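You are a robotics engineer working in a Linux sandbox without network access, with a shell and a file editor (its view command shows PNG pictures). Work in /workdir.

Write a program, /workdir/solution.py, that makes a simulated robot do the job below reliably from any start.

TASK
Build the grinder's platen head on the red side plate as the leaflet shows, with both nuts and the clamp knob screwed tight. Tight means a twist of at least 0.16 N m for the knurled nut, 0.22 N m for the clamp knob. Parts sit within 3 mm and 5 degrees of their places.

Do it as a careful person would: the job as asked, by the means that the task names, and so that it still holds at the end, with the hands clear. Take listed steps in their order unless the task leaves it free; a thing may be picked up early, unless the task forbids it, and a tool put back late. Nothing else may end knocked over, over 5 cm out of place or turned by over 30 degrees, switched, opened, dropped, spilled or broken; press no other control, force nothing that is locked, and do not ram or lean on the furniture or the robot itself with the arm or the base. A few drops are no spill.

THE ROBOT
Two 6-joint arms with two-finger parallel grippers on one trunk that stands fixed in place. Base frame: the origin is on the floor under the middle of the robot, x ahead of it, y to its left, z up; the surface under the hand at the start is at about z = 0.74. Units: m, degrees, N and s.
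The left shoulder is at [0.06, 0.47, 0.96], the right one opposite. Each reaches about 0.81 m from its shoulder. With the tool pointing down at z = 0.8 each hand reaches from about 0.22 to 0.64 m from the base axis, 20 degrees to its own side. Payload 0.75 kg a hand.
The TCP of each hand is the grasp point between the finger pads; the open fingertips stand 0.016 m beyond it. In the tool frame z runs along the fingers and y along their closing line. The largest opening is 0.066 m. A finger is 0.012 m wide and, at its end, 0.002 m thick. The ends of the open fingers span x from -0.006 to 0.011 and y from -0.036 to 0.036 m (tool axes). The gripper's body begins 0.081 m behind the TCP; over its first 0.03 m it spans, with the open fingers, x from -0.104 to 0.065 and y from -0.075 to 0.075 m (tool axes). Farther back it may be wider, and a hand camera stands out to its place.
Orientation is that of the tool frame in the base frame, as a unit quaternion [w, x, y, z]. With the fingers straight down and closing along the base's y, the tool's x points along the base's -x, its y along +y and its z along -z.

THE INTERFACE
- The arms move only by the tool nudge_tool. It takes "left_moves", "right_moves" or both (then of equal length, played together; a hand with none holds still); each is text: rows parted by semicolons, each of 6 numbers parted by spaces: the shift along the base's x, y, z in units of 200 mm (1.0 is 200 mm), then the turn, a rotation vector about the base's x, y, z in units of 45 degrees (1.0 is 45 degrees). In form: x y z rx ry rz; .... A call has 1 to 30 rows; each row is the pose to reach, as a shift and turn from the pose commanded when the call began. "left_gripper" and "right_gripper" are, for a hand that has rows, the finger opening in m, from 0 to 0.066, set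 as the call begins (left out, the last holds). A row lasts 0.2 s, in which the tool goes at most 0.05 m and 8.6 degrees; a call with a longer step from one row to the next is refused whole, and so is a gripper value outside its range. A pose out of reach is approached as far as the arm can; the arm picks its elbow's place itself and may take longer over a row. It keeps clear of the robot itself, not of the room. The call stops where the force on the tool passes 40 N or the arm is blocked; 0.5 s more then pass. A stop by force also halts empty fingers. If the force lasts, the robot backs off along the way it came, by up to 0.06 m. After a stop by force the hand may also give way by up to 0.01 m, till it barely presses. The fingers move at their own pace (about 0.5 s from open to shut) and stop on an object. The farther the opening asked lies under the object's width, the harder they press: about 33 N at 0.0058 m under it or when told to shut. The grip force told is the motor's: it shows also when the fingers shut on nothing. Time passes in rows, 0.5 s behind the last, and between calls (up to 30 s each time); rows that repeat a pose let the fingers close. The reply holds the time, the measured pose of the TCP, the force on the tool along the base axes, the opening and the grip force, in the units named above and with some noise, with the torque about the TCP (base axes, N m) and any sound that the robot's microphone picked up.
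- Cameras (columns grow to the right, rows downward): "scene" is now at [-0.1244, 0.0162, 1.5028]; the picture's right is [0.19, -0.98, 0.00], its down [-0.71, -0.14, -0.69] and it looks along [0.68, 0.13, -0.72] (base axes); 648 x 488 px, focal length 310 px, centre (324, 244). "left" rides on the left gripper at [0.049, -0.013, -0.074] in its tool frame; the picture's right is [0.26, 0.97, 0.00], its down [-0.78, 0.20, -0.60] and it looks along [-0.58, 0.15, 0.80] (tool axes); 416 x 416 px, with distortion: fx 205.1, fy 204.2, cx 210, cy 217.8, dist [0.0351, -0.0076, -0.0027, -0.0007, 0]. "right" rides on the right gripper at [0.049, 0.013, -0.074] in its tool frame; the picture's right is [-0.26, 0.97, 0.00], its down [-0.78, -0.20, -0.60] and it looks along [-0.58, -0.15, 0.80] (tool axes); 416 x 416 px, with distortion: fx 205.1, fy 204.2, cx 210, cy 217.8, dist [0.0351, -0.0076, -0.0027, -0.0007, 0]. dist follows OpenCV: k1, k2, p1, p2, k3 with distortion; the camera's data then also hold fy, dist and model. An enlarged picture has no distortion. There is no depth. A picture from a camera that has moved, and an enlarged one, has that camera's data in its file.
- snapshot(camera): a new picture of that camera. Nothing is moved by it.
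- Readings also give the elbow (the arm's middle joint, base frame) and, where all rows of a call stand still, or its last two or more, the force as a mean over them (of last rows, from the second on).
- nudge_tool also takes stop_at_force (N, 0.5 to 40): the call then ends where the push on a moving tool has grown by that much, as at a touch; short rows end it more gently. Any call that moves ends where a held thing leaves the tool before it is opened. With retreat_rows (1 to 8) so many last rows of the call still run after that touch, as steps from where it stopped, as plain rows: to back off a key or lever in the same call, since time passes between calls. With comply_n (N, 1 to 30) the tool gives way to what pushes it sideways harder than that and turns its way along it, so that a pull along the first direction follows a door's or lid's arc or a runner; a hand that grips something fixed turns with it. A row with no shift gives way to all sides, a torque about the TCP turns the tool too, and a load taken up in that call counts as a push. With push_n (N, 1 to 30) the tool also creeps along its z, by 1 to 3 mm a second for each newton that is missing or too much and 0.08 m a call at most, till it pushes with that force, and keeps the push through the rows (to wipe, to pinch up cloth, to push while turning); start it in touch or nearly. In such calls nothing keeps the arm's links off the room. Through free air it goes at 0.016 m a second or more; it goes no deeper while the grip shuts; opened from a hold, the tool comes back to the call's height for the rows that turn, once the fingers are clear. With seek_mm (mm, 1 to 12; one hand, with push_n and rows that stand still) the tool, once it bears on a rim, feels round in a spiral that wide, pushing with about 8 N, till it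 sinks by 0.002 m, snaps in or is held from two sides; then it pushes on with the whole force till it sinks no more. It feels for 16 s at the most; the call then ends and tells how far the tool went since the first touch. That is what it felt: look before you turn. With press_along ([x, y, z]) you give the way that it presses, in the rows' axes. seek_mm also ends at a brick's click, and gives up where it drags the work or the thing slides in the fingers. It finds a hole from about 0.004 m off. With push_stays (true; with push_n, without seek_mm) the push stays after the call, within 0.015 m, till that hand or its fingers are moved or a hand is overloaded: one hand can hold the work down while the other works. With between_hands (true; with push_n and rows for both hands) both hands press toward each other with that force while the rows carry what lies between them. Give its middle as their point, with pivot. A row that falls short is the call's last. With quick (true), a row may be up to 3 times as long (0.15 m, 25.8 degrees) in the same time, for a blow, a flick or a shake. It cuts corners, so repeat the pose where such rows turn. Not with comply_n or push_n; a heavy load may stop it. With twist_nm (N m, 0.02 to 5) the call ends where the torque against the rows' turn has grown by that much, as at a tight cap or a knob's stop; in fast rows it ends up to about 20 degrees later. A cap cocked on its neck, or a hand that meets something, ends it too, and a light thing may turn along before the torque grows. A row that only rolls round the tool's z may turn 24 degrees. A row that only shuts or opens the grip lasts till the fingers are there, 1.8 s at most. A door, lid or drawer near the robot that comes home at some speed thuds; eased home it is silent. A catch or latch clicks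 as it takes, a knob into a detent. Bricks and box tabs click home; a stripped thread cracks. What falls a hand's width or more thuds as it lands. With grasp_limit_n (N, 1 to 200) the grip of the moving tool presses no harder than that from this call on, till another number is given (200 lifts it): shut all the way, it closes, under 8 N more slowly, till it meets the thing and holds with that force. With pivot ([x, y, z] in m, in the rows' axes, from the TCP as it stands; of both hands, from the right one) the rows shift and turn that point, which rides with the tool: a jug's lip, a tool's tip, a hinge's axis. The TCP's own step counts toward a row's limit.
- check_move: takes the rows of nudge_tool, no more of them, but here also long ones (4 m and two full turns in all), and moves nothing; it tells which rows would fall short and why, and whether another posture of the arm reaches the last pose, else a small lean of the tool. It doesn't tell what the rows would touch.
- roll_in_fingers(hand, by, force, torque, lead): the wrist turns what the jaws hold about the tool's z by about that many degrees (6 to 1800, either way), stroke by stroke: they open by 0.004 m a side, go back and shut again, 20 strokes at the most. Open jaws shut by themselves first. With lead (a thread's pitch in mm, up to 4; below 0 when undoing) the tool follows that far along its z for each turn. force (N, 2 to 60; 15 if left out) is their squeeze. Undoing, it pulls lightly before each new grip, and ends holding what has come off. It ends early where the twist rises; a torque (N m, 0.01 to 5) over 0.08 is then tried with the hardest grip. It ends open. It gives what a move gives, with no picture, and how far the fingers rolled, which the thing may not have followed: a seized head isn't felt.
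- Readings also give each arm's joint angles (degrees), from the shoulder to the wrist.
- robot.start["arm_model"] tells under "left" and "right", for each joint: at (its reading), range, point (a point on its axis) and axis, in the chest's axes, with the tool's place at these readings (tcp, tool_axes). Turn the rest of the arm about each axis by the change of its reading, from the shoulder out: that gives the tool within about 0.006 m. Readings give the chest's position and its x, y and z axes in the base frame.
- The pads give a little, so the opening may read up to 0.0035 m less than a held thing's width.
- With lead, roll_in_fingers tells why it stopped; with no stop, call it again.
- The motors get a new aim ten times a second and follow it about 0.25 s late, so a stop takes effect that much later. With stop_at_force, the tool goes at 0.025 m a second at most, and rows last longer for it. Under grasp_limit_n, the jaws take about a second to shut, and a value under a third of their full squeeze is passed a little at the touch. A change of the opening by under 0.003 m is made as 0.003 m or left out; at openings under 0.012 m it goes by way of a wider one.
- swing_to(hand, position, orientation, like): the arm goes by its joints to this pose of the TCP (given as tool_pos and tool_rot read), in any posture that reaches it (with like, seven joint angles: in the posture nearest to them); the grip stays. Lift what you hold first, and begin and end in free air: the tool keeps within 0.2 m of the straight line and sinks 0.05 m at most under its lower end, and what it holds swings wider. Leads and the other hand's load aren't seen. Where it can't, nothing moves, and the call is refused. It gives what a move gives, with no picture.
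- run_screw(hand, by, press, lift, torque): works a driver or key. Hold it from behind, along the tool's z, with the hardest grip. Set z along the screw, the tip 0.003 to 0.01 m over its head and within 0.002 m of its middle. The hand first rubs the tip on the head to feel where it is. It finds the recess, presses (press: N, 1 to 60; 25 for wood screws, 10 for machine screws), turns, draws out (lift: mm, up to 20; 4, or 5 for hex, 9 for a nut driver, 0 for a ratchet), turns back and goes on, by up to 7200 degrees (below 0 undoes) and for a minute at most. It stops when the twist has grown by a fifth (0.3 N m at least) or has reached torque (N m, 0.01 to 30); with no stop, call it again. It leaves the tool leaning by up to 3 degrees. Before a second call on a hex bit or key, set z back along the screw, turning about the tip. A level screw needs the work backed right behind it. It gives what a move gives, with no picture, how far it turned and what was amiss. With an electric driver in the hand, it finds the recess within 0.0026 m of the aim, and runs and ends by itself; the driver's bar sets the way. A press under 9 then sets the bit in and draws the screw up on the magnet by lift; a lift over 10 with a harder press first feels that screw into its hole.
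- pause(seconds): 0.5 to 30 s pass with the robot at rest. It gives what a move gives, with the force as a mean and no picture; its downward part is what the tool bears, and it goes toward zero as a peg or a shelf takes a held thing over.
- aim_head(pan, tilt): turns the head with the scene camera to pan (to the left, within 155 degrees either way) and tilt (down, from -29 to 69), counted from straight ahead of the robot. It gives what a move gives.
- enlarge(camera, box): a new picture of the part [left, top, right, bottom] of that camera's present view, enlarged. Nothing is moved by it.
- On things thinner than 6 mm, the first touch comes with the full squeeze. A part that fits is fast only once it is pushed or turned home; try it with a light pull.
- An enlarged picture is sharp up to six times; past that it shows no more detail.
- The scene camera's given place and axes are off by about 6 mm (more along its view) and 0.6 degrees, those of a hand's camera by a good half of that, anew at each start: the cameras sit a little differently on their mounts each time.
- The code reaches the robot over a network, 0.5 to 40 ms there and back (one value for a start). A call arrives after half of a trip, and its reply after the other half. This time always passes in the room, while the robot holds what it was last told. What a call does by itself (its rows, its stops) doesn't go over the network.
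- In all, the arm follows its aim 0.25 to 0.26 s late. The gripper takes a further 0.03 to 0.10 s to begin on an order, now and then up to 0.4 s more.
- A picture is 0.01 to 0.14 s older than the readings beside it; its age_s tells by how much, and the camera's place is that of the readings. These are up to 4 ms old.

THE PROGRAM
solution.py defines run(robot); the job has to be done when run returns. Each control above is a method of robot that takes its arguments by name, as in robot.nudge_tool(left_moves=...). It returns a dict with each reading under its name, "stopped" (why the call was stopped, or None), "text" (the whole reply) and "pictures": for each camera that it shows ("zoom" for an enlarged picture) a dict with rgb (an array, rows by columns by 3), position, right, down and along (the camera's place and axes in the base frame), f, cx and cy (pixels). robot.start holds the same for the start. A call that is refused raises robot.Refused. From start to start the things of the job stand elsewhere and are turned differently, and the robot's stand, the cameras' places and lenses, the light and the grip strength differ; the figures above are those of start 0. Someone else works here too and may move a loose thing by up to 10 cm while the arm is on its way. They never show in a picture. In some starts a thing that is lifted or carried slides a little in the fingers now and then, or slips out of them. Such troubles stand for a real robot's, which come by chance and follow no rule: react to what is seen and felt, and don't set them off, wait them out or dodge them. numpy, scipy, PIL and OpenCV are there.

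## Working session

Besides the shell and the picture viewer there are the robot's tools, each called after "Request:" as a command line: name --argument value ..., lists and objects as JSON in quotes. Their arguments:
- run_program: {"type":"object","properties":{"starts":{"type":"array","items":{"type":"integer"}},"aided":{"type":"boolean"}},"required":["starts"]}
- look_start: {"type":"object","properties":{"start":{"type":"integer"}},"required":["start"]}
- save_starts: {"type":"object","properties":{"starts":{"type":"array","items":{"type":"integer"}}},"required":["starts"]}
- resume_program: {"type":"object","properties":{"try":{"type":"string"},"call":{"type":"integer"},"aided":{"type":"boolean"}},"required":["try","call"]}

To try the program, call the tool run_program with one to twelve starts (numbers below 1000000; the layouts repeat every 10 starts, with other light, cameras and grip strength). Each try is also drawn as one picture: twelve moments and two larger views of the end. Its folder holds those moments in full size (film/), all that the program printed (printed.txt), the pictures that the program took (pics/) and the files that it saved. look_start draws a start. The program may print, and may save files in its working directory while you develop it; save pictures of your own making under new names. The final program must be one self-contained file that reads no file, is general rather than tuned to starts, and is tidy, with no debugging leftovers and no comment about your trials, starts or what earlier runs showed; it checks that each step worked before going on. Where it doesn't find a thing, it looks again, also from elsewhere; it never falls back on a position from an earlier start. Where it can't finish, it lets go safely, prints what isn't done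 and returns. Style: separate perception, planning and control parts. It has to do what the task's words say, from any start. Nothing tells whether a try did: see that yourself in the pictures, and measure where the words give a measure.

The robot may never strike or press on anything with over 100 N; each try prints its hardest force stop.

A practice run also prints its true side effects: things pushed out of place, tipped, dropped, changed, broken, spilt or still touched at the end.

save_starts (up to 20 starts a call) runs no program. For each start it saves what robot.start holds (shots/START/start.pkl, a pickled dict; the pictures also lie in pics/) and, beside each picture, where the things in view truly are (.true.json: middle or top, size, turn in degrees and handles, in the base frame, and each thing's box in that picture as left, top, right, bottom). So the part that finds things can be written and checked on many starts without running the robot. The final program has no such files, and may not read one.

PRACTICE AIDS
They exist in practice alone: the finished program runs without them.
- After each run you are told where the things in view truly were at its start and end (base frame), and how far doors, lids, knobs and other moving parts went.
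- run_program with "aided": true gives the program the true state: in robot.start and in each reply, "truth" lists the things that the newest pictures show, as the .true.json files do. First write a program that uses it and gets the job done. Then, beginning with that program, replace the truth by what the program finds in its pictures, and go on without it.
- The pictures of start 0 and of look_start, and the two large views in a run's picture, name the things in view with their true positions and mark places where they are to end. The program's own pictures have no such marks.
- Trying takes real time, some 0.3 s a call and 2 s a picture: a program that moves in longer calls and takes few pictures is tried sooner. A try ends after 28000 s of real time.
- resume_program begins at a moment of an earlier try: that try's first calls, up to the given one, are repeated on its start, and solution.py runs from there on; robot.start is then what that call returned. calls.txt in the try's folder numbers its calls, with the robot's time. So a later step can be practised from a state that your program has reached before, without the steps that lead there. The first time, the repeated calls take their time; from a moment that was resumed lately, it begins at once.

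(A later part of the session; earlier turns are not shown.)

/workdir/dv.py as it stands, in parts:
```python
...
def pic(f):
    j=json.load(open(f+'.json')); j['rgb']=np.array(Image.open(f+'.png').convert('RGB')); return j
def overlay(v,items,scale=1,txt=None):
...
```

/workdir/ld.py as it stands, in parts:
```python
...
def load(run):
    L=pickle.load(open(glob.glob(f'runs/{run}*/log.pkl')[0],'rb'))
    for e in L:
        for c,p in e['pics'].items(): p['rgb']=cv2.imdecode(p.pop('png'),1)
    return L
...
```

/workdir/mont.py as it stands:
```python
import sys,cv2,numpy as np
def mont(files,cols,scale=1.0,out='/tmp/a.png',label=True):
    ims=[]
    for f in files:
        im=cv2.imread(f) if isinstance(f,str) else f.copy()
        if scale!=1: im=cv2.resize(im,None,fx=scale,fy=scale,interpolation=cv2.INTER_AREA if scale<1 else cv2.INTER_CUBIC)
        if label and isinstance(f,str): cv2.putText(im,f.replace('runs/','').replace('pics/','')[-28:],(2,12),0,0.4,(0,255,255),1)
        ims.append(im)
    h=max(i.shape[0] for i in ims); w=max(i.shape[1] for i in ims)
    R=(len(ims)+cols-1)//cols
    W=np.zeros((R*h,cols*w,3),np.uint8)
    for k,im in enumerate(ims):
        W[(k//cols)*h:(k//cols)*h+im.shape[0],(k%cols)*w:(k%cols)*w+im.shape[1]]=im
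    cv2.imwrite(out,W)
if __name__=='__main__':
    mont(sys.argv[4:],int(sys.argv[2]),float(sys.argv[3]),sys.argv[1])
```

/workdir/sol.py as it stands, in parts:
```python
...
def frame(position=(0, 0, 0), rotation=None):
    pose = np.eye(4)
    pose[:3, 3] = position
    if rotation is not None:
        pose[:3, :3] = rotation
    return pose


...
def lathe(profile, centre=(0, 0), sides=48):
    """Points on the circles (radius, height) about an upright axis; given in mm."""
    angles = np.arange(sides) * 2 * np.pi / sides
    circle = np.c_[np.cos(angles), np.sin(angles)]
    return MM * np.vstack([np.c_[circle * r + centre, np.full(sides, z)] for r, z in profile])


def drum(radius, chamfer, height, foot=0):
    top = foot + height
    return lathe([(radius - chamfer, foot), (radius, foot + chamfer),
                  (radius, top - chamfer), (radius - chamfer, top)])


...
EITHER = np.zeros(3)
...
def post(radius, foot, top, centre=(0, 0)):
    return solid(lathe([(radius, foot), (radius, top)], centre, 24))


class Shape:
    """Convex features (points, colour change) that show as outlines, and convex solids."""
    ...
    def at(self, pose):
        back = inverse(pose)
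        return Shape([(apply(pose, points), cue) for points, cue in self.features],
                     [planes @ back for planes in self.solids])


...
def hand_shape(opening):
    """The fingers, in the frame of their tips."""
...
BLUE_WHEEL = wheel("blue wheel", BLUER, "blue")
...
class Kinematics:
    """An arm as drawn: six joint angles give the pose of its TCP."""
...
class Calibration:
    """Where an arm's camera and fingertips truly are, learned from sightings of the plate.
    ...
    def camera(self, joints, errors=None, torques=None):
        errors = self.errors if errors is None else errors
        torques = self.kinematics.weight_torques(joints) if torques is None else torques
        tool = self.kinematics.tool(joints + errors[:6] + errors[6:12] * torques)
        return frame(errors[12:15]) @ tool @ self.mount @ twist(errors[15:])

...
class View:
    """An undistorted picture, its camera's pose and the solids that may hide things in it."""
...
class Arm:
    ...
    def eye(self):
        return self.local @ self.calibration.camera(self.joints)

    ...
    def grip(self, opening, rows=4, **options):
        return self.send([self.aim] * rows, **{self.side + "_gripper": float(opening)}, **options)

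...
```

```bash
cd /workdir && cut -c1-200 runs/017_start0/log.txt
```

```text
480 grip 0 tips [  0.2 -89.3  87.4] open 29.40 F [2.6, 1.7, 1.6] T [-0.06, 0.2, -0.01] 9.90 [([0.49, -0.09, 0.885], 175.0, 0)] dq [ 0.0  1.3  0.4 -0.2  0.1  0.0]
481   turned tips [  0.8 -89.7  87.2] open 29.40 F [5.9, 4.7, 1.1] T [-0.05, 0.14, 0.1] 9.80 [([0.49, -0.09, 0.885], 105.0, 0)] dq [-0.3  2.1 -0.0  0.3  0.7 -0.7]
482   turned tips [  1.6 -90.8  85.8] open 29.30 F [-5.3, -6.1, -0.5] T [0.12, -0.01, 0.08] 10.00 [([0.49, -0.09, 0.885], 39.0, 0)] dq [-0.3  0.7  0.3  0.2  0.2 -0.5]
485   back tips [ -0.0 -88.5  84.7] open 40.20 F [6.3, 5.1, 0.9] T [-0.03, 0.05, -0.03] 0.00 [([0.49, -0.09, 0.885], 39.0, 0)] dq [ 0.1  1.6  0.2 -0.1  0.1  0.1]
486 grip 1 tips [ -0.1 -88.7  83.1] open 29.00 F [6.2, 6.3, 0.5] T [0.02, 0.05, 0.0] 9.70 [([0.49, -0.09, 0.885], 39.0, 0)] dq [ 0.1  1.6  0.6 -0.1 -0.2  0.1]
487   turned tips [  1.3 -89.2  82.7] open 28.80 F [7.4, 6.4, -0.7] T [-0.08, 0.12, 0.1] 9.60 [([0.49, -0.09, 0.885], -32.0, 0)] dq [-0.2  2.3  0.2  0.1  0.2 -0.4]
488   turned tips [  1.6 -90.8  82.4] open 28.80 F [0.6, -0.9, -0.4] T [0.05, 0.06, 0.09] 9.80 [([0.49, -0.09, 0.884], -103.0, 0)] dq [-0.3  0.7  0.9  0.2 -0.4 -0.2]
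490   back tips [ -1.2 -89.9  84.3] open 39.80 F [-5.2, -3.8, -1.2] T [0.04, 0.01, 0.02] 0.10 [([0.49, -0.09, 0.884], -103.0, 0)] dq [ 0.1  1.1  1.1 -0.1 -0.2  0.1]
491 grip 2 tips [  0.1 -89.6  85.1] open 29.50 F [3.9, 2.2, 1.5] T [-0.09, 0.14, 0.01] 9.80 [([0.49, -0.09, 0.884], -103.0, 0)] dq [ 0.1  1.2  0.7 -0.3 -0.1  0.2]
492   turned tips [  0.7 -89.8  84.8] open 29.50 F [5.4, 5.0, 0.8] T [-0.07, 0.16, 0.12] 10.20 [([0.49, -0.09, 0.884], -173.0, 0)] dq [-0.2  1.8  0.6 -0.0  0.1 -0.3]
493   turned tips [  0.9 -90.4  83.8] open 29.50 F [-6.6, -6.6, 0.0] T [0.15, -0.05, 0.07] 10.30 [([0.49, -0.09, 0.884], 117.0, 0)] dq [-0.2  0.7  0.3  0.2  0.4 -0.2]
495   back tips [  0.4 -88.6  82.9] open 40.50 F [5.9, 5.6, 1.0] T [0.0, 0.06, -0.01] 0.10 [([0.49, -0.09, 0.884], 117.0, 0)] dq [ 0.1  1.6  0.3 -0.2 -0.0  0.2]
496 grip 3 tips [ -0.1 -88.8  82.5] open 29.30 F [6.4, 5.8, 1.3] T [-0.01, 0.08, 0.03] 9.80 [([0.49, -0.09, 0.884], 117.0, 0)] dq [ 0.1  1.5  0.6 -0.2 -0.2  0.2]
497   turned tips [  1.4 -89.1  81.9] open 29.30 F [7.8, 6.6, -0.7] T [0.02, 0.14, 0.06] 9.50 [([0.49, -0.09, 0.883], 48.0, 0)] dq [-0.2  2.2  0.4  0.1 -0.1 -0.2]
498   turned tips [  0.3 -90.0  81.6] open 28.60 F [-5.4, -5.9, 0.4] T [0.22, -0.07, 0.08] 9.60 [([0.49, -0.09, 0.883], -15.0, 0)] dq [-0.1  0.6  1.1  0.2 -0.5 -0.4]
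500   back tips [  0.7 -89.0  81.9] open 39.80 F [5.7, 5.4, 0.3] T [0.01, 0.04, 0.03] 0.10 [([0.49, -0.09, 0.883], -15.0, 0)] dq [ 0.1  1.6  0.3 -0.4 -0.1  0.2]
501 grip 4 tips [  0.2 -89.3  81.4] open 29.40 F [6.3, 6.4, 0.5] T [0.05, 0.06, -0.02] 10.00 [([0.49, -0.09, 0.883], -16.0, 0)] dq [ 0.1  1.6  0.5 -0.3 -0.1  0.2]
502   turned tips [  0.9 -89.5  81.3] open 29.40 F [5.7, 4.8, -3.1] T [0.07, 0.01, 0.1] 10.00 [([0.49, -0.09, 0.883], -85.0, 0)] dq [-0.2  2.4 -0.2  0.1  0.7 -0.5]
503   turned tips [  1.4 -90.6  80.8] open 29.40 F [-5.2, -5.3, -0.5] T [0.2, -0.11, 0.11] 9.90 [([0.49, -0.09, 0.883], -155.0, 0)] dq [-0.3  0.9  0.5  0.2 -0.1 -0.5]
506   back tips [ -1.5 -89.6  83.8] open 40.40 F [-1.7, -0.6, -0.8] T [-0.06, 0.0, 0.0] 0.10 [([0.49, -0.09, 0.883], -155.0, 0)] dq [ 0.1  1.1  1.1 -0.2 -0.2  0.1]
507 grip 5 tips [ -0.1 -89.3  84.2] open 29.50 F [-2.5, -1.6, 0.2] T [0.07, -0.13, -0.01] 9.50 [([0.49, -0.09, 0.883], -155.0, 0)] dq [ 0.1  1.1  1.0 -0.3 -0.5  0.1]
508   turned tips [  1.2 -89.7  83.9] open 29.50 F [6.2, 5.6, 0.7] T [-0.01, 0.16, 0.07] 9.90 [([0.49, -0.09, 0.882], 135.0, 0)] dq [-0.2  1.9  0.3  0.0  0.3 -0.3]
509   turned tips [  1.3 -90.7  83.0] open 29.40 F [-4.2, -4.2, 0.3] T [0.08, -0.04, 0.08] 10.00 [([0.49, -0.09, 0.882], 65.0, 0)] dq [-0.3  0.1  1.6  0.2 -0.9 -0.4]
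511   back tips [  0.2 -88.4  79.6] open 40.40 F [6.9, 5.0, 0.0] T [-0.06, 0.01, 0.02] 0.00 [([0.49, -0.09, 0.882], 65.0, 0)] dq [ 0.1  1.7  0.5 -0.1 -0.3  0.1]
513 grip 6 tips [ -0.1 -89.3  82.4] open 28.60 F [2.2, 1.8, 0.1] T [-0.01, 0.11, 0.0] 9.80 [([0.49, -0.09, 0.882], 65.0, 0)] dq [ 0.1  1.5  0.4 -0.3  0.0  0.1]
514   turned tips [  0.9 -89.6  81.7] open 28.60 F [7.1, 5.5, 0.0] T [-0.02, 0.08, 0.06] 10.00 [([0.49, -0.09, 0.882], -5.0, 0)] dq [-0.3  2.4 -0.3  0.3  0.9 -0.4]
515   turned tips [  1.4 -90.5  81.7] open 28.60 F [-5.8, -5.8, 0.1] T [0.22, -0.07, 0.12] 10.10 [([0.49, -0.09, 0.881], -74.0, 0)] dq [-0.2  0.6  0.7  0.2 -0.2 -0.3]
517   back tips [ -0.2 -88.7  80.8] open 39.80 F [6.1, 4.4, 0.8] T [-0.01, 0.05, 0.03] 0.00 [([0.49, -0.09, 0.881], -74.0, 0)] dq [ 0.1  1.6  0.3 -0.1  0.1  0.1]
518 grip 7 tips [ -0.1 -89.0  79.7] open 29.40 F [1.0, 1.4, 0.1] T [0.02, 0.05, -0.03] 9.80 [([0.49, -0.09, 0.881], -75.0, 0)] dq [ 0.1  1.6  0.5 -0.2 -0.1  0.1]
519   turned tips [  1.3 -89.3  79.2] open 29.40 F [7.5, 6.1, -0.8] T [0.0, 0.11, 0.05] 9.30 [([0.49, -0.09, 0.881], -144.0, 0)] dq [-0.3  2.3  0.2  0.2  0.1 -0.4]
520   turned tips [  1.4 -90.5  79.5] open 29.40 F [-5.0, -5.6, -0.9] T [0.17, -0.11, 0.09] 9.90 [([0.49, -0.09, 0.881], 146.0, 0)] dq [-0.4  0.8  0.5  0.5 -0.1 -0.5]
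522   back tips [ -0.8 -90.1  81.7] open 40.40 F [-0.4, -0.4, -1.0] T [-0.03, 0.06, 0.0] 0.10 [([0.49, -0.09, 0.881], 146.0, 0)] dq [ 0.1  1.6  0.1 -0.3  0.6  0.3]
523 grip 8 tips [ -0.2 -89.0  80.7] open 29.40 F [0.3, 1.0, 0.5] T [0.11, -0.08, -0.03] 9.20 [([0.49, -0.09, 0.881], 146.0, 0)] dq [ 0.1  1.6  0.4 -0.2  0.1  0.3]
524   turned tips [  1.0 -89.4  80.5] open 29.40 F [6.2, 5.0, -0.2] T [-0.01, 0.05, 0.09] 10.10 [([0.49, -0.09, 0.881], 76.0, 0)] dq [-0.2  2.4 -0.3  0.1  0.8 -0.2]
525   turned tips [  1.5 -90.6  79.7] open 29.30 F [-5.3, -6.5, 0.7] T [0.12, -0.04, 0.09] 9.60 [([0.49, -0.09, 0.88], 7.0, 0)] dq [-0.3  0.7  0.7  0.3 -0.3 -0.3]
528   back tips [ -0.9 -90.3  80.9] open 40.40 F [-2.8, -1.9, -0.7] T [0.01, 0.05, -0.03] 0.00 [([0.49, -0.09, 0.88], 7.0, 0)] dq [ 0.0  1.4  0.5 -0.1  0.3  0.0]
529 grip 9 tips [  0.5 -90.6  81.0] open 28.60 F [3.3, 0.7, 1.3] T [-0.07, 0.22, 0.04] 9.90 [([0.49, -0.09, 0.88], 6.0, 0)] dq [-0.0  1.4  0.5 -0.2  0.2 -0.0]
530   turned tips [ -0.0 -90.6  80.6] open 28.60 F [1.5, 0.9, -1.9] T [0.08, 0.02, 0.07] 9.50 [([0.49, -0.09, 0.88], -64.0, 0)] dq [-0.3  2.0  0.1  0.2  0.8 -0.7]
531   turned tips [  0.2 -90.2  80.2] open 28.60 F [-6.9, -7.1, 0.0] T [0.1, -0.09, 0.07] 9.60 [([0.49, -0.09, 0.88], -134.0, 0)] dq [-0.2  0.4  0.9  0.3 -0.1 -0.7]
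533   back tips [  0.1 -88.5  80.4] open 39.80 F [1.9, 1.6, -0.4] T [-0.01, 0.07, 0.01] 0.10 [([0.49, -0.09, 0.88], -134.0, 0)] dq [ 0.1  1.7  0.0 -0.3  0.3  0.2]
534 grip 10 tips [ -0.1 -88.9  78.4] open 29.40 F [1.0, 1.3, 0.1] T [0.07, -0.01, 0.03] 9.50 [([0.49, -0.09, 0.88], -134.0, 0)] dq [ 0.1  1.6  0.5 -0.3 -0.2  0.2]
535   turned tips [  1.2 -89.2  78.1] open 29.40 F [8.1, 7.9, 0.6] T [-0.06, 0.08, 0.08] 9.30 [([0.49, -0.09, 0.879], 156.0, 0)] dq [-0.3  2.3  0.1  0.2  0.2 -0.3]
536   turned tips [  1.6 -90.9  77.5] open 29.50 F [-4.6, -5.5, -0.3] T [0.03, -0.04, 0.08] 9.70 [([0.49, -0.09, 0.879], 87.0, 0)] dq [-0.3  0.5  1.3  0.3 -0.8 -0.5]
538   back tips [  0.6 -88.8  83.1] open 40.50 F [-0.1, -0.4, -0.6] T [0.02, 0.07, 0.04] 0.10 [([0.49, -0.09, 0.879], 87.0, 0)] dq [ 0.0  1.2  0.1 -0.1  0.3 -0.2]
541 grip 11 tips [  0.1 -89.5  78.6] open 29.40 F [3.2, 2.9, 1.2] T [-0.07, 0.13, 0.02] 10.20 [([0.49, -0.09, 0.879], 87.0, 0)] dq [ 0.0  1.4  0.4 -0.2  0.1  0.1]
542   turned tips [  1.0 -89.6  78.1] open 29.30 F [3.8, 2.9, -2.5] T [0.09, 0.06, 0.06] 9.50 [([0.49, -0.09, 0.879], 17.0, 0)] dq [-0.2  2.1  0.3 -0.1  0.2 -0.3]
543   turned tips [  1.2 -90.6  77.8] open 29.30 F [-5.3, -5.4, -0.3] T [0.16, -0.03, 0.12] 9.50 [([0.49, -0.09, 0.878], -52.0, 0)] dq [-0.2  0.6  0.6  0.1 -0.1 -0.3]
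545   back tips [ -0.5 -88.7  76.3] open 40.40 F [5.3, 4.4, 0.5] T [-0.1, 0.01, -0.04] 0.10 [([0.49, -0.09, 0.878], -52.0, 0)] dq [ 0.1  1.6  0.4 -0.2 -0.0  0.3]
546 grip 12 tips [ -0.3 -89.0  75.8] open 28.80 F [2.8, 2.4, -0.2] T [0.0, 0.15, 0.02] 9.40 [([0.49, -0.09, 0.878], -53.0, 0)] dq [ 0.1  1.6  0.5 -0.2 -0.1  0.3]
547   turned tips [  1.3 -89.5  75.7] open 28.80 F [7.8, 7.1, -0.4] T [-0.1, 0.05, 0.1] 9.70 [([0.49, -0.09, 0.878], -123.0, 0)] dq [-0.3  2.1  0.5  0.1 -0.2 -0.2]
548   turned tips [  1.9 -90.7  75.2] open 28.80 F [0.0, -0.3, 0.5] T [-0.07, 0.13, 0.1] 10.10 [([0.49, -0.09, 0.878], 167.0, 0)] dq [-0.3  0.9  0.5  0.2 -0.2 -0.2]
551   back tips [ -1.8 -89.4  78.3] open 39.80 F [-1.3, -1.5, -0.8] T [-0.07, 0.01, -0.01] 0.10 [([0.49, -0.09, 0.878], 167.0, 0)] dq [ 0.1  1.3  0.6 -0.1  0.2  0.2]
553 grip 13 tips [  0.0 -88.9  79.4] open 29.40 F [3.3, 3.2, 1.4] T [-0.12, 0.18, -0.03] 9.40 [([0.49, -0.09, 0.878], 166.0, 0)] dq [ 0.1  1.3  0.4 -0.2  0.1  0.0]
554   turned tips [  1.1 -89.5  79.2] open 29.40 F [5.8, 4.5, -0.1] T [-0.04, 0.11, 0.08] 9.30 [([0.49, -0.09, 0.878], 96.0, 0)] dq [-0.3  1.9  0.3  0.2  0.3 -0.3]
555   turned tips [  1.6 -90.9  78.4] open 29.40 F [-5.0, -6.4, 0.1] T [0.02, -0.01, 0.11] 9.20 [([0.49, -0.09, 0.877], 26.0, 0)] dq [-0.4  0.2  1.2  0.3 -0.5 -0.5]
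557   back tips [ -0.3 -88.8  78.3] open 40.40 F [1.0, 0.8, 0.6] T [-0.06, 0.03, -0.02] 0.00 [([0.49, -0.09, 0.877], 26.0, 0)] dq [ 0.1  1.3  0.5 -0.1  0.1  0.2]
558 grip 14 tips [ -0.2 -88.7  78.3] open 29.40 F [3.0, 2.7, 1.3] T [-0.09, 0.11, 0.01] 10.00 [([0.49, -0.09, 0.877], 26.0, 0)] dq [ 0.1  1.3  0.5 -0.1  0.0  0.2]
559   turned tips [  1.3 -89.2  77.7] open 29.30 F [6.2, 4.0, -0.4] T [0.0, 0.13, 0.12] 9.50 [([0.49, -0.09, 0.877], -43.0, 0)] dq [-0.3  2.0  0.1  0.2  0.4 -0.5]
560   turned tips [ -0.1 -89.6  76.4] open 29.30 F [-0.1, 0.4, 1.4] T [-0.02, 0.13, 0.1] 11.20 [([0.49, -0.09, 0.877], -83.0, 0)] dq [-0.1  0.6  0.5  0.2  0.2 -0.2]
562   back tips [ -0.8 -90.7  77.0] open 40.40 F [-3.1, -2.0, -0.5] T [0.06, -0.02, -0.02] 0.10 [([0.49, -0.09, 0.877], -83.0, 0)] dq [ 0.0  1.3  0.7 -0.2  0.2 -0.0]
563 grip 15 tips [  0.4 -90.3  77.1] open 28.60 F [2.1, 1.8, 0.1] T [0.0, 0.08, 0.04] 9.80 [([0.49, -0.09, 0.877], -83.0, 0)] dq [ 0.0  1.3  0.7 -0.4 -0.1 -0.0]
564   turned tips [  1.5 -89.1  76.6] open 29.30 F [3.0, 2.1, -4.6] T [0.1, -0.09, 0.16] 12.60 [([0.49, -0.09, 0.877], -84.0, 0)] dq [-0.3  2.2  0.1  0.1  0.3 -0.8]
565   turned tips [  0.5 -90.2  75.5] open 29.40 F [-5.8, -6.8, -0.7] T [0.06, -0.03, 0.18] 11.90 [([0.49, -0.09, 0.877], -85.0, 0)] dq [-0.2  0.5  1.0  0.2 -0.2 -0.6]
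567   back tips [ -0.5 -90.1  76.4] open 40.40 F [0.5, 0.0, -0.9] T [0.0, 0.04, 0.0] 0.10 [([0.49, -0.09, 0.877], -85.0, 0)] dq [ 0.1  1.5  0.4 -0.3  0.4  0.2]
568 grip 16 tips [  0.1 -89.8  76.4] open 28.60 F [1.5, 1.8, -0.2] T [-0.03, 0.12, -0.01] 9.40 [([0.49, -0.09, 0.877], -85.0, 0)] dq [ 0.1  1.5  0.4 -0.3  0.1  0.3]
569   turned tips [  1.7 -89.1  76.6] open 29.30 F [4.4, 3.4, -3.1] T [0.05, -0.03, 0.22] 11.80 [([0.49, -0.09, 0.877], -86.0, 0)] dq [-0.2  2.1  0.2 -0.2  0.2 -0.5]
570   turned tips [ -1.6 -89.0  75.5] open 29.40 F [-4.8, -5.6, 1.3] T [0.0, 0.05, 0.2] 12.50 [([0.49, -0.09, 0.877], -86.0, 0)] dq [ 0.0  0.5  1.0  0.2  0.0 -0.6]
573   back tips [ -1.9 -90.1  76.0] open 40.40 F [-3.8, -3.9, -1.8] T [0.05, -0.05, 0.03] 0.10 [([0.49, -0.09, 0.877], -86.0, 0)] dq [ 0.1  1.4  0.6 -0.2  0.5  0.1]
576 grip 17 tips [  0.1 -89.2  78.0] open 28.60 F [2.6, 0.7, 0.8] T [-0.04, 0.13, -0.01] 9.50 [([0.49, -0.09, 0.877], -86.0, 0)] dq [ 0.1  1.4  0.3 -0.4  0.3  0.2]
577   turned tips [  1.1 -89.3  77.1] open 29.30 F [4.7, 2.7, 1.0] T [0.05, -0.01, 0.23] 11.30 [([0.49, -0.09, 0.877], -86.0, 0)] dq [-0.3  2.1  0.1  0.1  0.4 -0.8]
578   turned tips [  1.4 -90.7  75.8] open 29.40 F [-5.8, -6.0, 0.1] T [0.08, -0.02, 0.13] 11.90 [([0.49, -0.09, 0.877], -87.0, 0)] dq [-0.3  0.3  1.3  0.2 -0.4 -0.6]
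580   back tips [ -1.1 -90.1  76.1] open 40.40 F [-3.7, -3.9, -1.2] T [0.02, 0.01, 0.0] 0.20 [([0.49, -0.09, 0.877], -86.0, 0)] dq [ 0.0  1.2  1.0 -0.0 -0.0 -0.1]
581 grip 18 tips [  0.1 -89.5  77.6] open 28.80 F [2.3, 1.7, -0.4] T [-0.05, 0.15, 0.0] 10.40 [([0.49, -0.09, 0.877], -86.0, 0)] dq [ 0.0  1.2  0.8 -0.2 -0.2 -0.1]
582   turned tips [  1.0 -89.4  76.9] open 29.30 F [6.4, 5.2, -0.5] T [0.0, 0.08, 0.19] 11.20 [([0.49, -0.09, 0.877], -87.0, 0)] dq [-0.3  2.0  0.3  0.1  0.2 -0.7]
583   turned tips [  1.1 -90.3  75.7] open 29.50 F [-7.1, -7.5, 0.1] T [0.09, 0.0, 0.18] 11.80 [([0.49, -0.09, 0.877], -87.0, 0)] dq [-0.2  0.9  0.3  0.2  0.5 -0.4]
585   back tips [ -0.7 -89.9  77.1] open 40.40 F [-3.2, -1.9, -0.5] T [-0.02, 0.09, -0.04] 0.20 [([0.49, -0.09, 0.877], -87.0, 0)] dq [ 0.1  1.2  0.9 -0.2  0.1  0.2]
586 grip 19 tips [  0.2 -89.5  77.1] open 28.60 F [3.9, 3.2, 0.6] T [-0.1, 0.13, -0.04] 18.00 [([0.49, -0.09, 0.877], -87.0, 0)] dq [ 0.0  1.2  0.9 -0.2 -0.2  0.2]
587   turned tips [  1.5 -89.0  77.1] open 28.60 F [8.0, 6.8, -0.5] T [0.03, 0.12, 0.21] 17.80 [([0.49, -0.09, 0.877], -96.0, 0)] dq [-0.2  2.0  0.4  0.0 -0.0 -0.5]
588   turned tips [  0.8 -90.3  76.0] open 29.00 F [-7.1, -6.0, 0.7] T [0.06, -0.02, 0.32] 20.20 [([0.49, -0.09, 0.877], -96.0, 0)] dq [-0.2  0.2  1.4  0.1 -0.3 -0.9]
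590   back tips [ -0.7 -89.5  76.8] open 40.00 F [-4.0, -3.1, -1.7] T [0.08, 0.01, 0.02] 0.20 [([0.49, -0.09, 0.877], -96.0, 0)] dq [ 0.1  1.4  0.6 -0.2  0.3  0.1]
591 grip 20 tips [ -0.2 -89.2  76.9] open 29.00 F [-2.7, -1.7, 0.4] T [0.07, -0.01, -0.02] 32.90 [([0.49, -0.09, 0.877], -96.0, 0)] dq [ 0.1  1.4  0.5 -0.2  0.2  0.1]
592   turned tips [  1.1 -89.3  76.9] open 28.30 F [3.3, 1.7, -0.7] T [0.05, 0.0, 0.28] 32.70 [([0.49, -0.09, 0.877], -96.0, 0)] dq [-0.3  2.0  0.2  0.2  0.3 -1.0]
593   turned tips [  0.5 -90.1  76.2] open 28.60 F [-7.0, -7.5, -0.5] T [0.12, 0.0, 0.48] 33.30 [([0.49, -0.09, 0.877], -96.0, 0)] dq [-0.1  0.6  0.7 -0.0  0.4 -1.3]
596   back tips [  0.5 -89.4  78.6] open 39.80 F [-1.2, -1.1, -0.9] T [-0.03, 0.07, 0.03] 0.10 [([0.49, -0.09, 0.877], -96.0, 0)] dq [-0.0  1.0  1.0 -0.1 -0.2  0.1]
597 grip 21 tips [  0.1 -89.7  78.7] open 29.00 F [-6.1, -4.9, -0.2] T [0.17, -0.23, -0.06] 32.80 [([0.49, -0.09, 0.877], -96.0, 0)] dq [-0.0  1.0  1.0 -0.1 -0.1  0.1]
598   turned tips [  1.3 -89.3  78.0] open 28.30 F [3.2, 2.2, -0.8] T [0.12, 0.03, 0.29] 32.50 [([0.49, -0.09, 0.877], -96.0, 0)] dq [-0.2  2.0  0.1  0.0  0.5 -0.6]
599   turned tips [  1.5 -90.7  76.8] open 28.80 F [-6.7, -8.2, -0.4] T [0.2, -0.1, 0.47] 33.50 [([0.49, -0.09, 0.877], -96.0, 0)] dq [-0.2  0.7  0.3 -0.1  0.6 -1.0]
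601   back tips [ -0.2 -89.7  76.4] open 39.80 F [1.8, 0.2, 0.3] T [-0.01, 0.06, 0.01] 0.10 [([0.49, -0.09, 0.877], -96.0, 0)] dq [-0.0  1.5  0.4 -0.0  0.4  0.2]
```

```bash
cd /workdir
python3 mont.py pics/m.png 3 1.0 runs/016_start0/v04[45]*_part.jpg runs/017_start0/v0567* runs/017_start0/v05[89]*; cat dv.py
```

```text
from sol import *
from mont import mont
import json,glob,pickle
from PIL import Image
np.set_printoptions(suppress=True,precision=2,linewidth=220)
def pic(f):
    j=json.load(open(f+'.json')); j['rgb']=np.array(Image.open(f+'.png').convert('RGB')); return j
def overlay(v,items,scale=1,txt=None):
    im=cv2.resize(v.rgb[...,::-1],None,fx=scale,fy=scale,interpolation=cv2.INTER_CUBIC)
    for shape,pose in items:
        e=visible_edges(v,shape,pose)
        if len(e.points)==0: continue
        px=v.pixels(apply(pose,e.points)); o,w=edge_offsets(v,px,e,2)
        for u,g in zip(px,(abs(o)<1.2)&(w>.2)): cv2.circle(im,tuple(int(a) for a in np.round(((u+.5)*scale-.5)*8)),6,(0,255,0) if g else (255,0,255),-1,cv2.LINE_AA,3)
    if txt is not None: cv2.putText(im,str(txt),(2,14),0,0.5,(0,255,255),1)
    return im
KN={'short spacer':SPACER,'sealed bearing':BEARING,'distance sleeve':SLEEVE,'rubber tyred wheel':BLACK_WHEEL,'blue idler wheel':BLUE_WHEEL,'thrust washer':WASHER,'knurled nut':NUT,'clamp knob':KNOB,'flat platen':PLATEN}[ WARN:0@0.012] global loadsave.cpp:275 findDecoder imread_('runs/017_start0/v0567*'): can't open/read file: check file path/integrity
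Traceback (most recent call last):
  File "/workdir/mont.py", line 16, in <module>
    mont(sys.argv[4:],int(sys.argv[2]),float(sys.argv[3]),sys.argv[1])
    ~~~~^^^^^^^^^^^^^^^^^^^^^^^^^^^^^^^^^^^^^^^^^^^^^^^^^^^^^^^^^^^^^^
  File "/workdir/mont.py", line 9, in mont
    h=max(i.shape[0] for i in ims); w=max(i.shape[1] for i in ims)
  File "/workdir/mont.py", line 9, in <genexpr>
    h=max(i.shape[0] for i in ims); w=max(i.shape[1] for i in ims)
          ^^^^^^^
AttributeError: 'NoneType' object has no attribute 'shape'
```

View /workdir/pics/m.png

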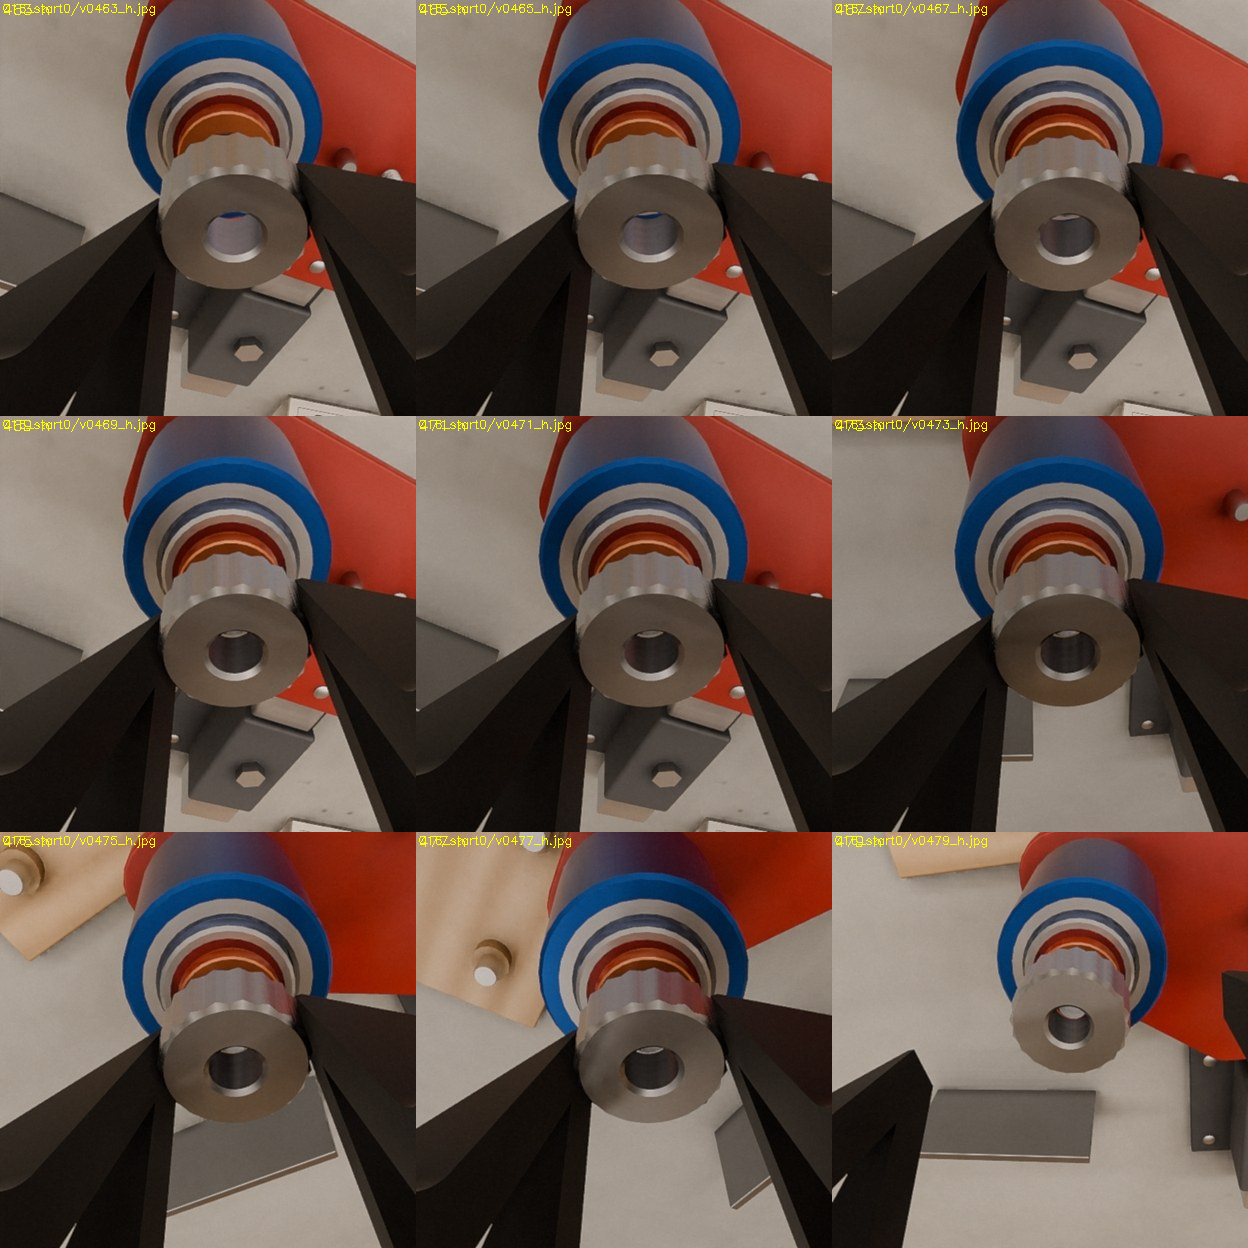

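```bash
cd /workdir && ls runs/016_start0/pics | head -60 | tr '\n' ' '; ls runs/016_start0/ck*; cat > nut0.py <<'EOF'
from dv import *
run='runs/016_start0/'
st=pickle.load(open(run+'ck0471_nuton.pkl','rb')); L=pickle.load(open(run+'log.pkl','rb'))
d=st['arms']['right']; C=Calibration(Kinematics('right'),d['cal']['mount']); vars(C).update(d['cal'])
P=[e for e in L if e['what']=='photo']
files=sorted(f[:-4] for f in glob.glob(run+'pics/*zoom*.png'))
print(len(P),len(files))
plate=st['plate']
ims=[]
for e,f in zip(P,files):
    if e['call'] not in (456,469,475,479): continue
    v=View(pic(f)); v.eye=d['own']['local']@C.camera(e['q'])
    tips=v.eye@C.tips_in_camera
    v.screens=hand_shape(0.066 if e['call']==479 else 0.0283).at(tips).solids
    pose=plate@frame((0,-.09,.083 if e['call']<479 else .0823))
    if e['call']==456: pose=tips@d['own']['held']
    sh=Shape([(lathe([(14.05,14)]),EITHER),(lathe([(6.28,14)]),EITHER),(lathe([(5.2,13)]),EITHER),(drum(14.6,0.3,14),EITHER)],[post(14,0,12.5)])
    ims.append(overlay(v,[(sh,pose),(BLUE_WHEEL.shape,plate@frame((0,-.09,.016)))],1.5,e['call']))
mont(ims,2,1,'pics/m.png')
EOF
python3 nut0.py
```

```text
491_zoom.json 491_zoom.png 493_zoom.json 493_zoom.png 497_zoom.json 497_zoom.png 503_zoom.json 503_zoom.png 505_zoom.json 505_zoom.png 506_zoom.json 506_zoom.png 507_zoom.json 507_zoom.png 512_zoom.json 512_zoom.png 514_zoom.json 514_zoom.png 516_zoom.json 516_zoom.png 518_zoom.json 518_zoom.png 520_zoom.json 520_zoom.png 522_zoom.json 522_zoom.png 524_zoom.json 524_zoom.png 526_zoom.json 526_zoom.png 529_zoom.json 529_zoom.png runs/016_start0/ck0471_nuton.pkl
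runs/016_start0/ck0477_nutturned.pkl
15 16
```

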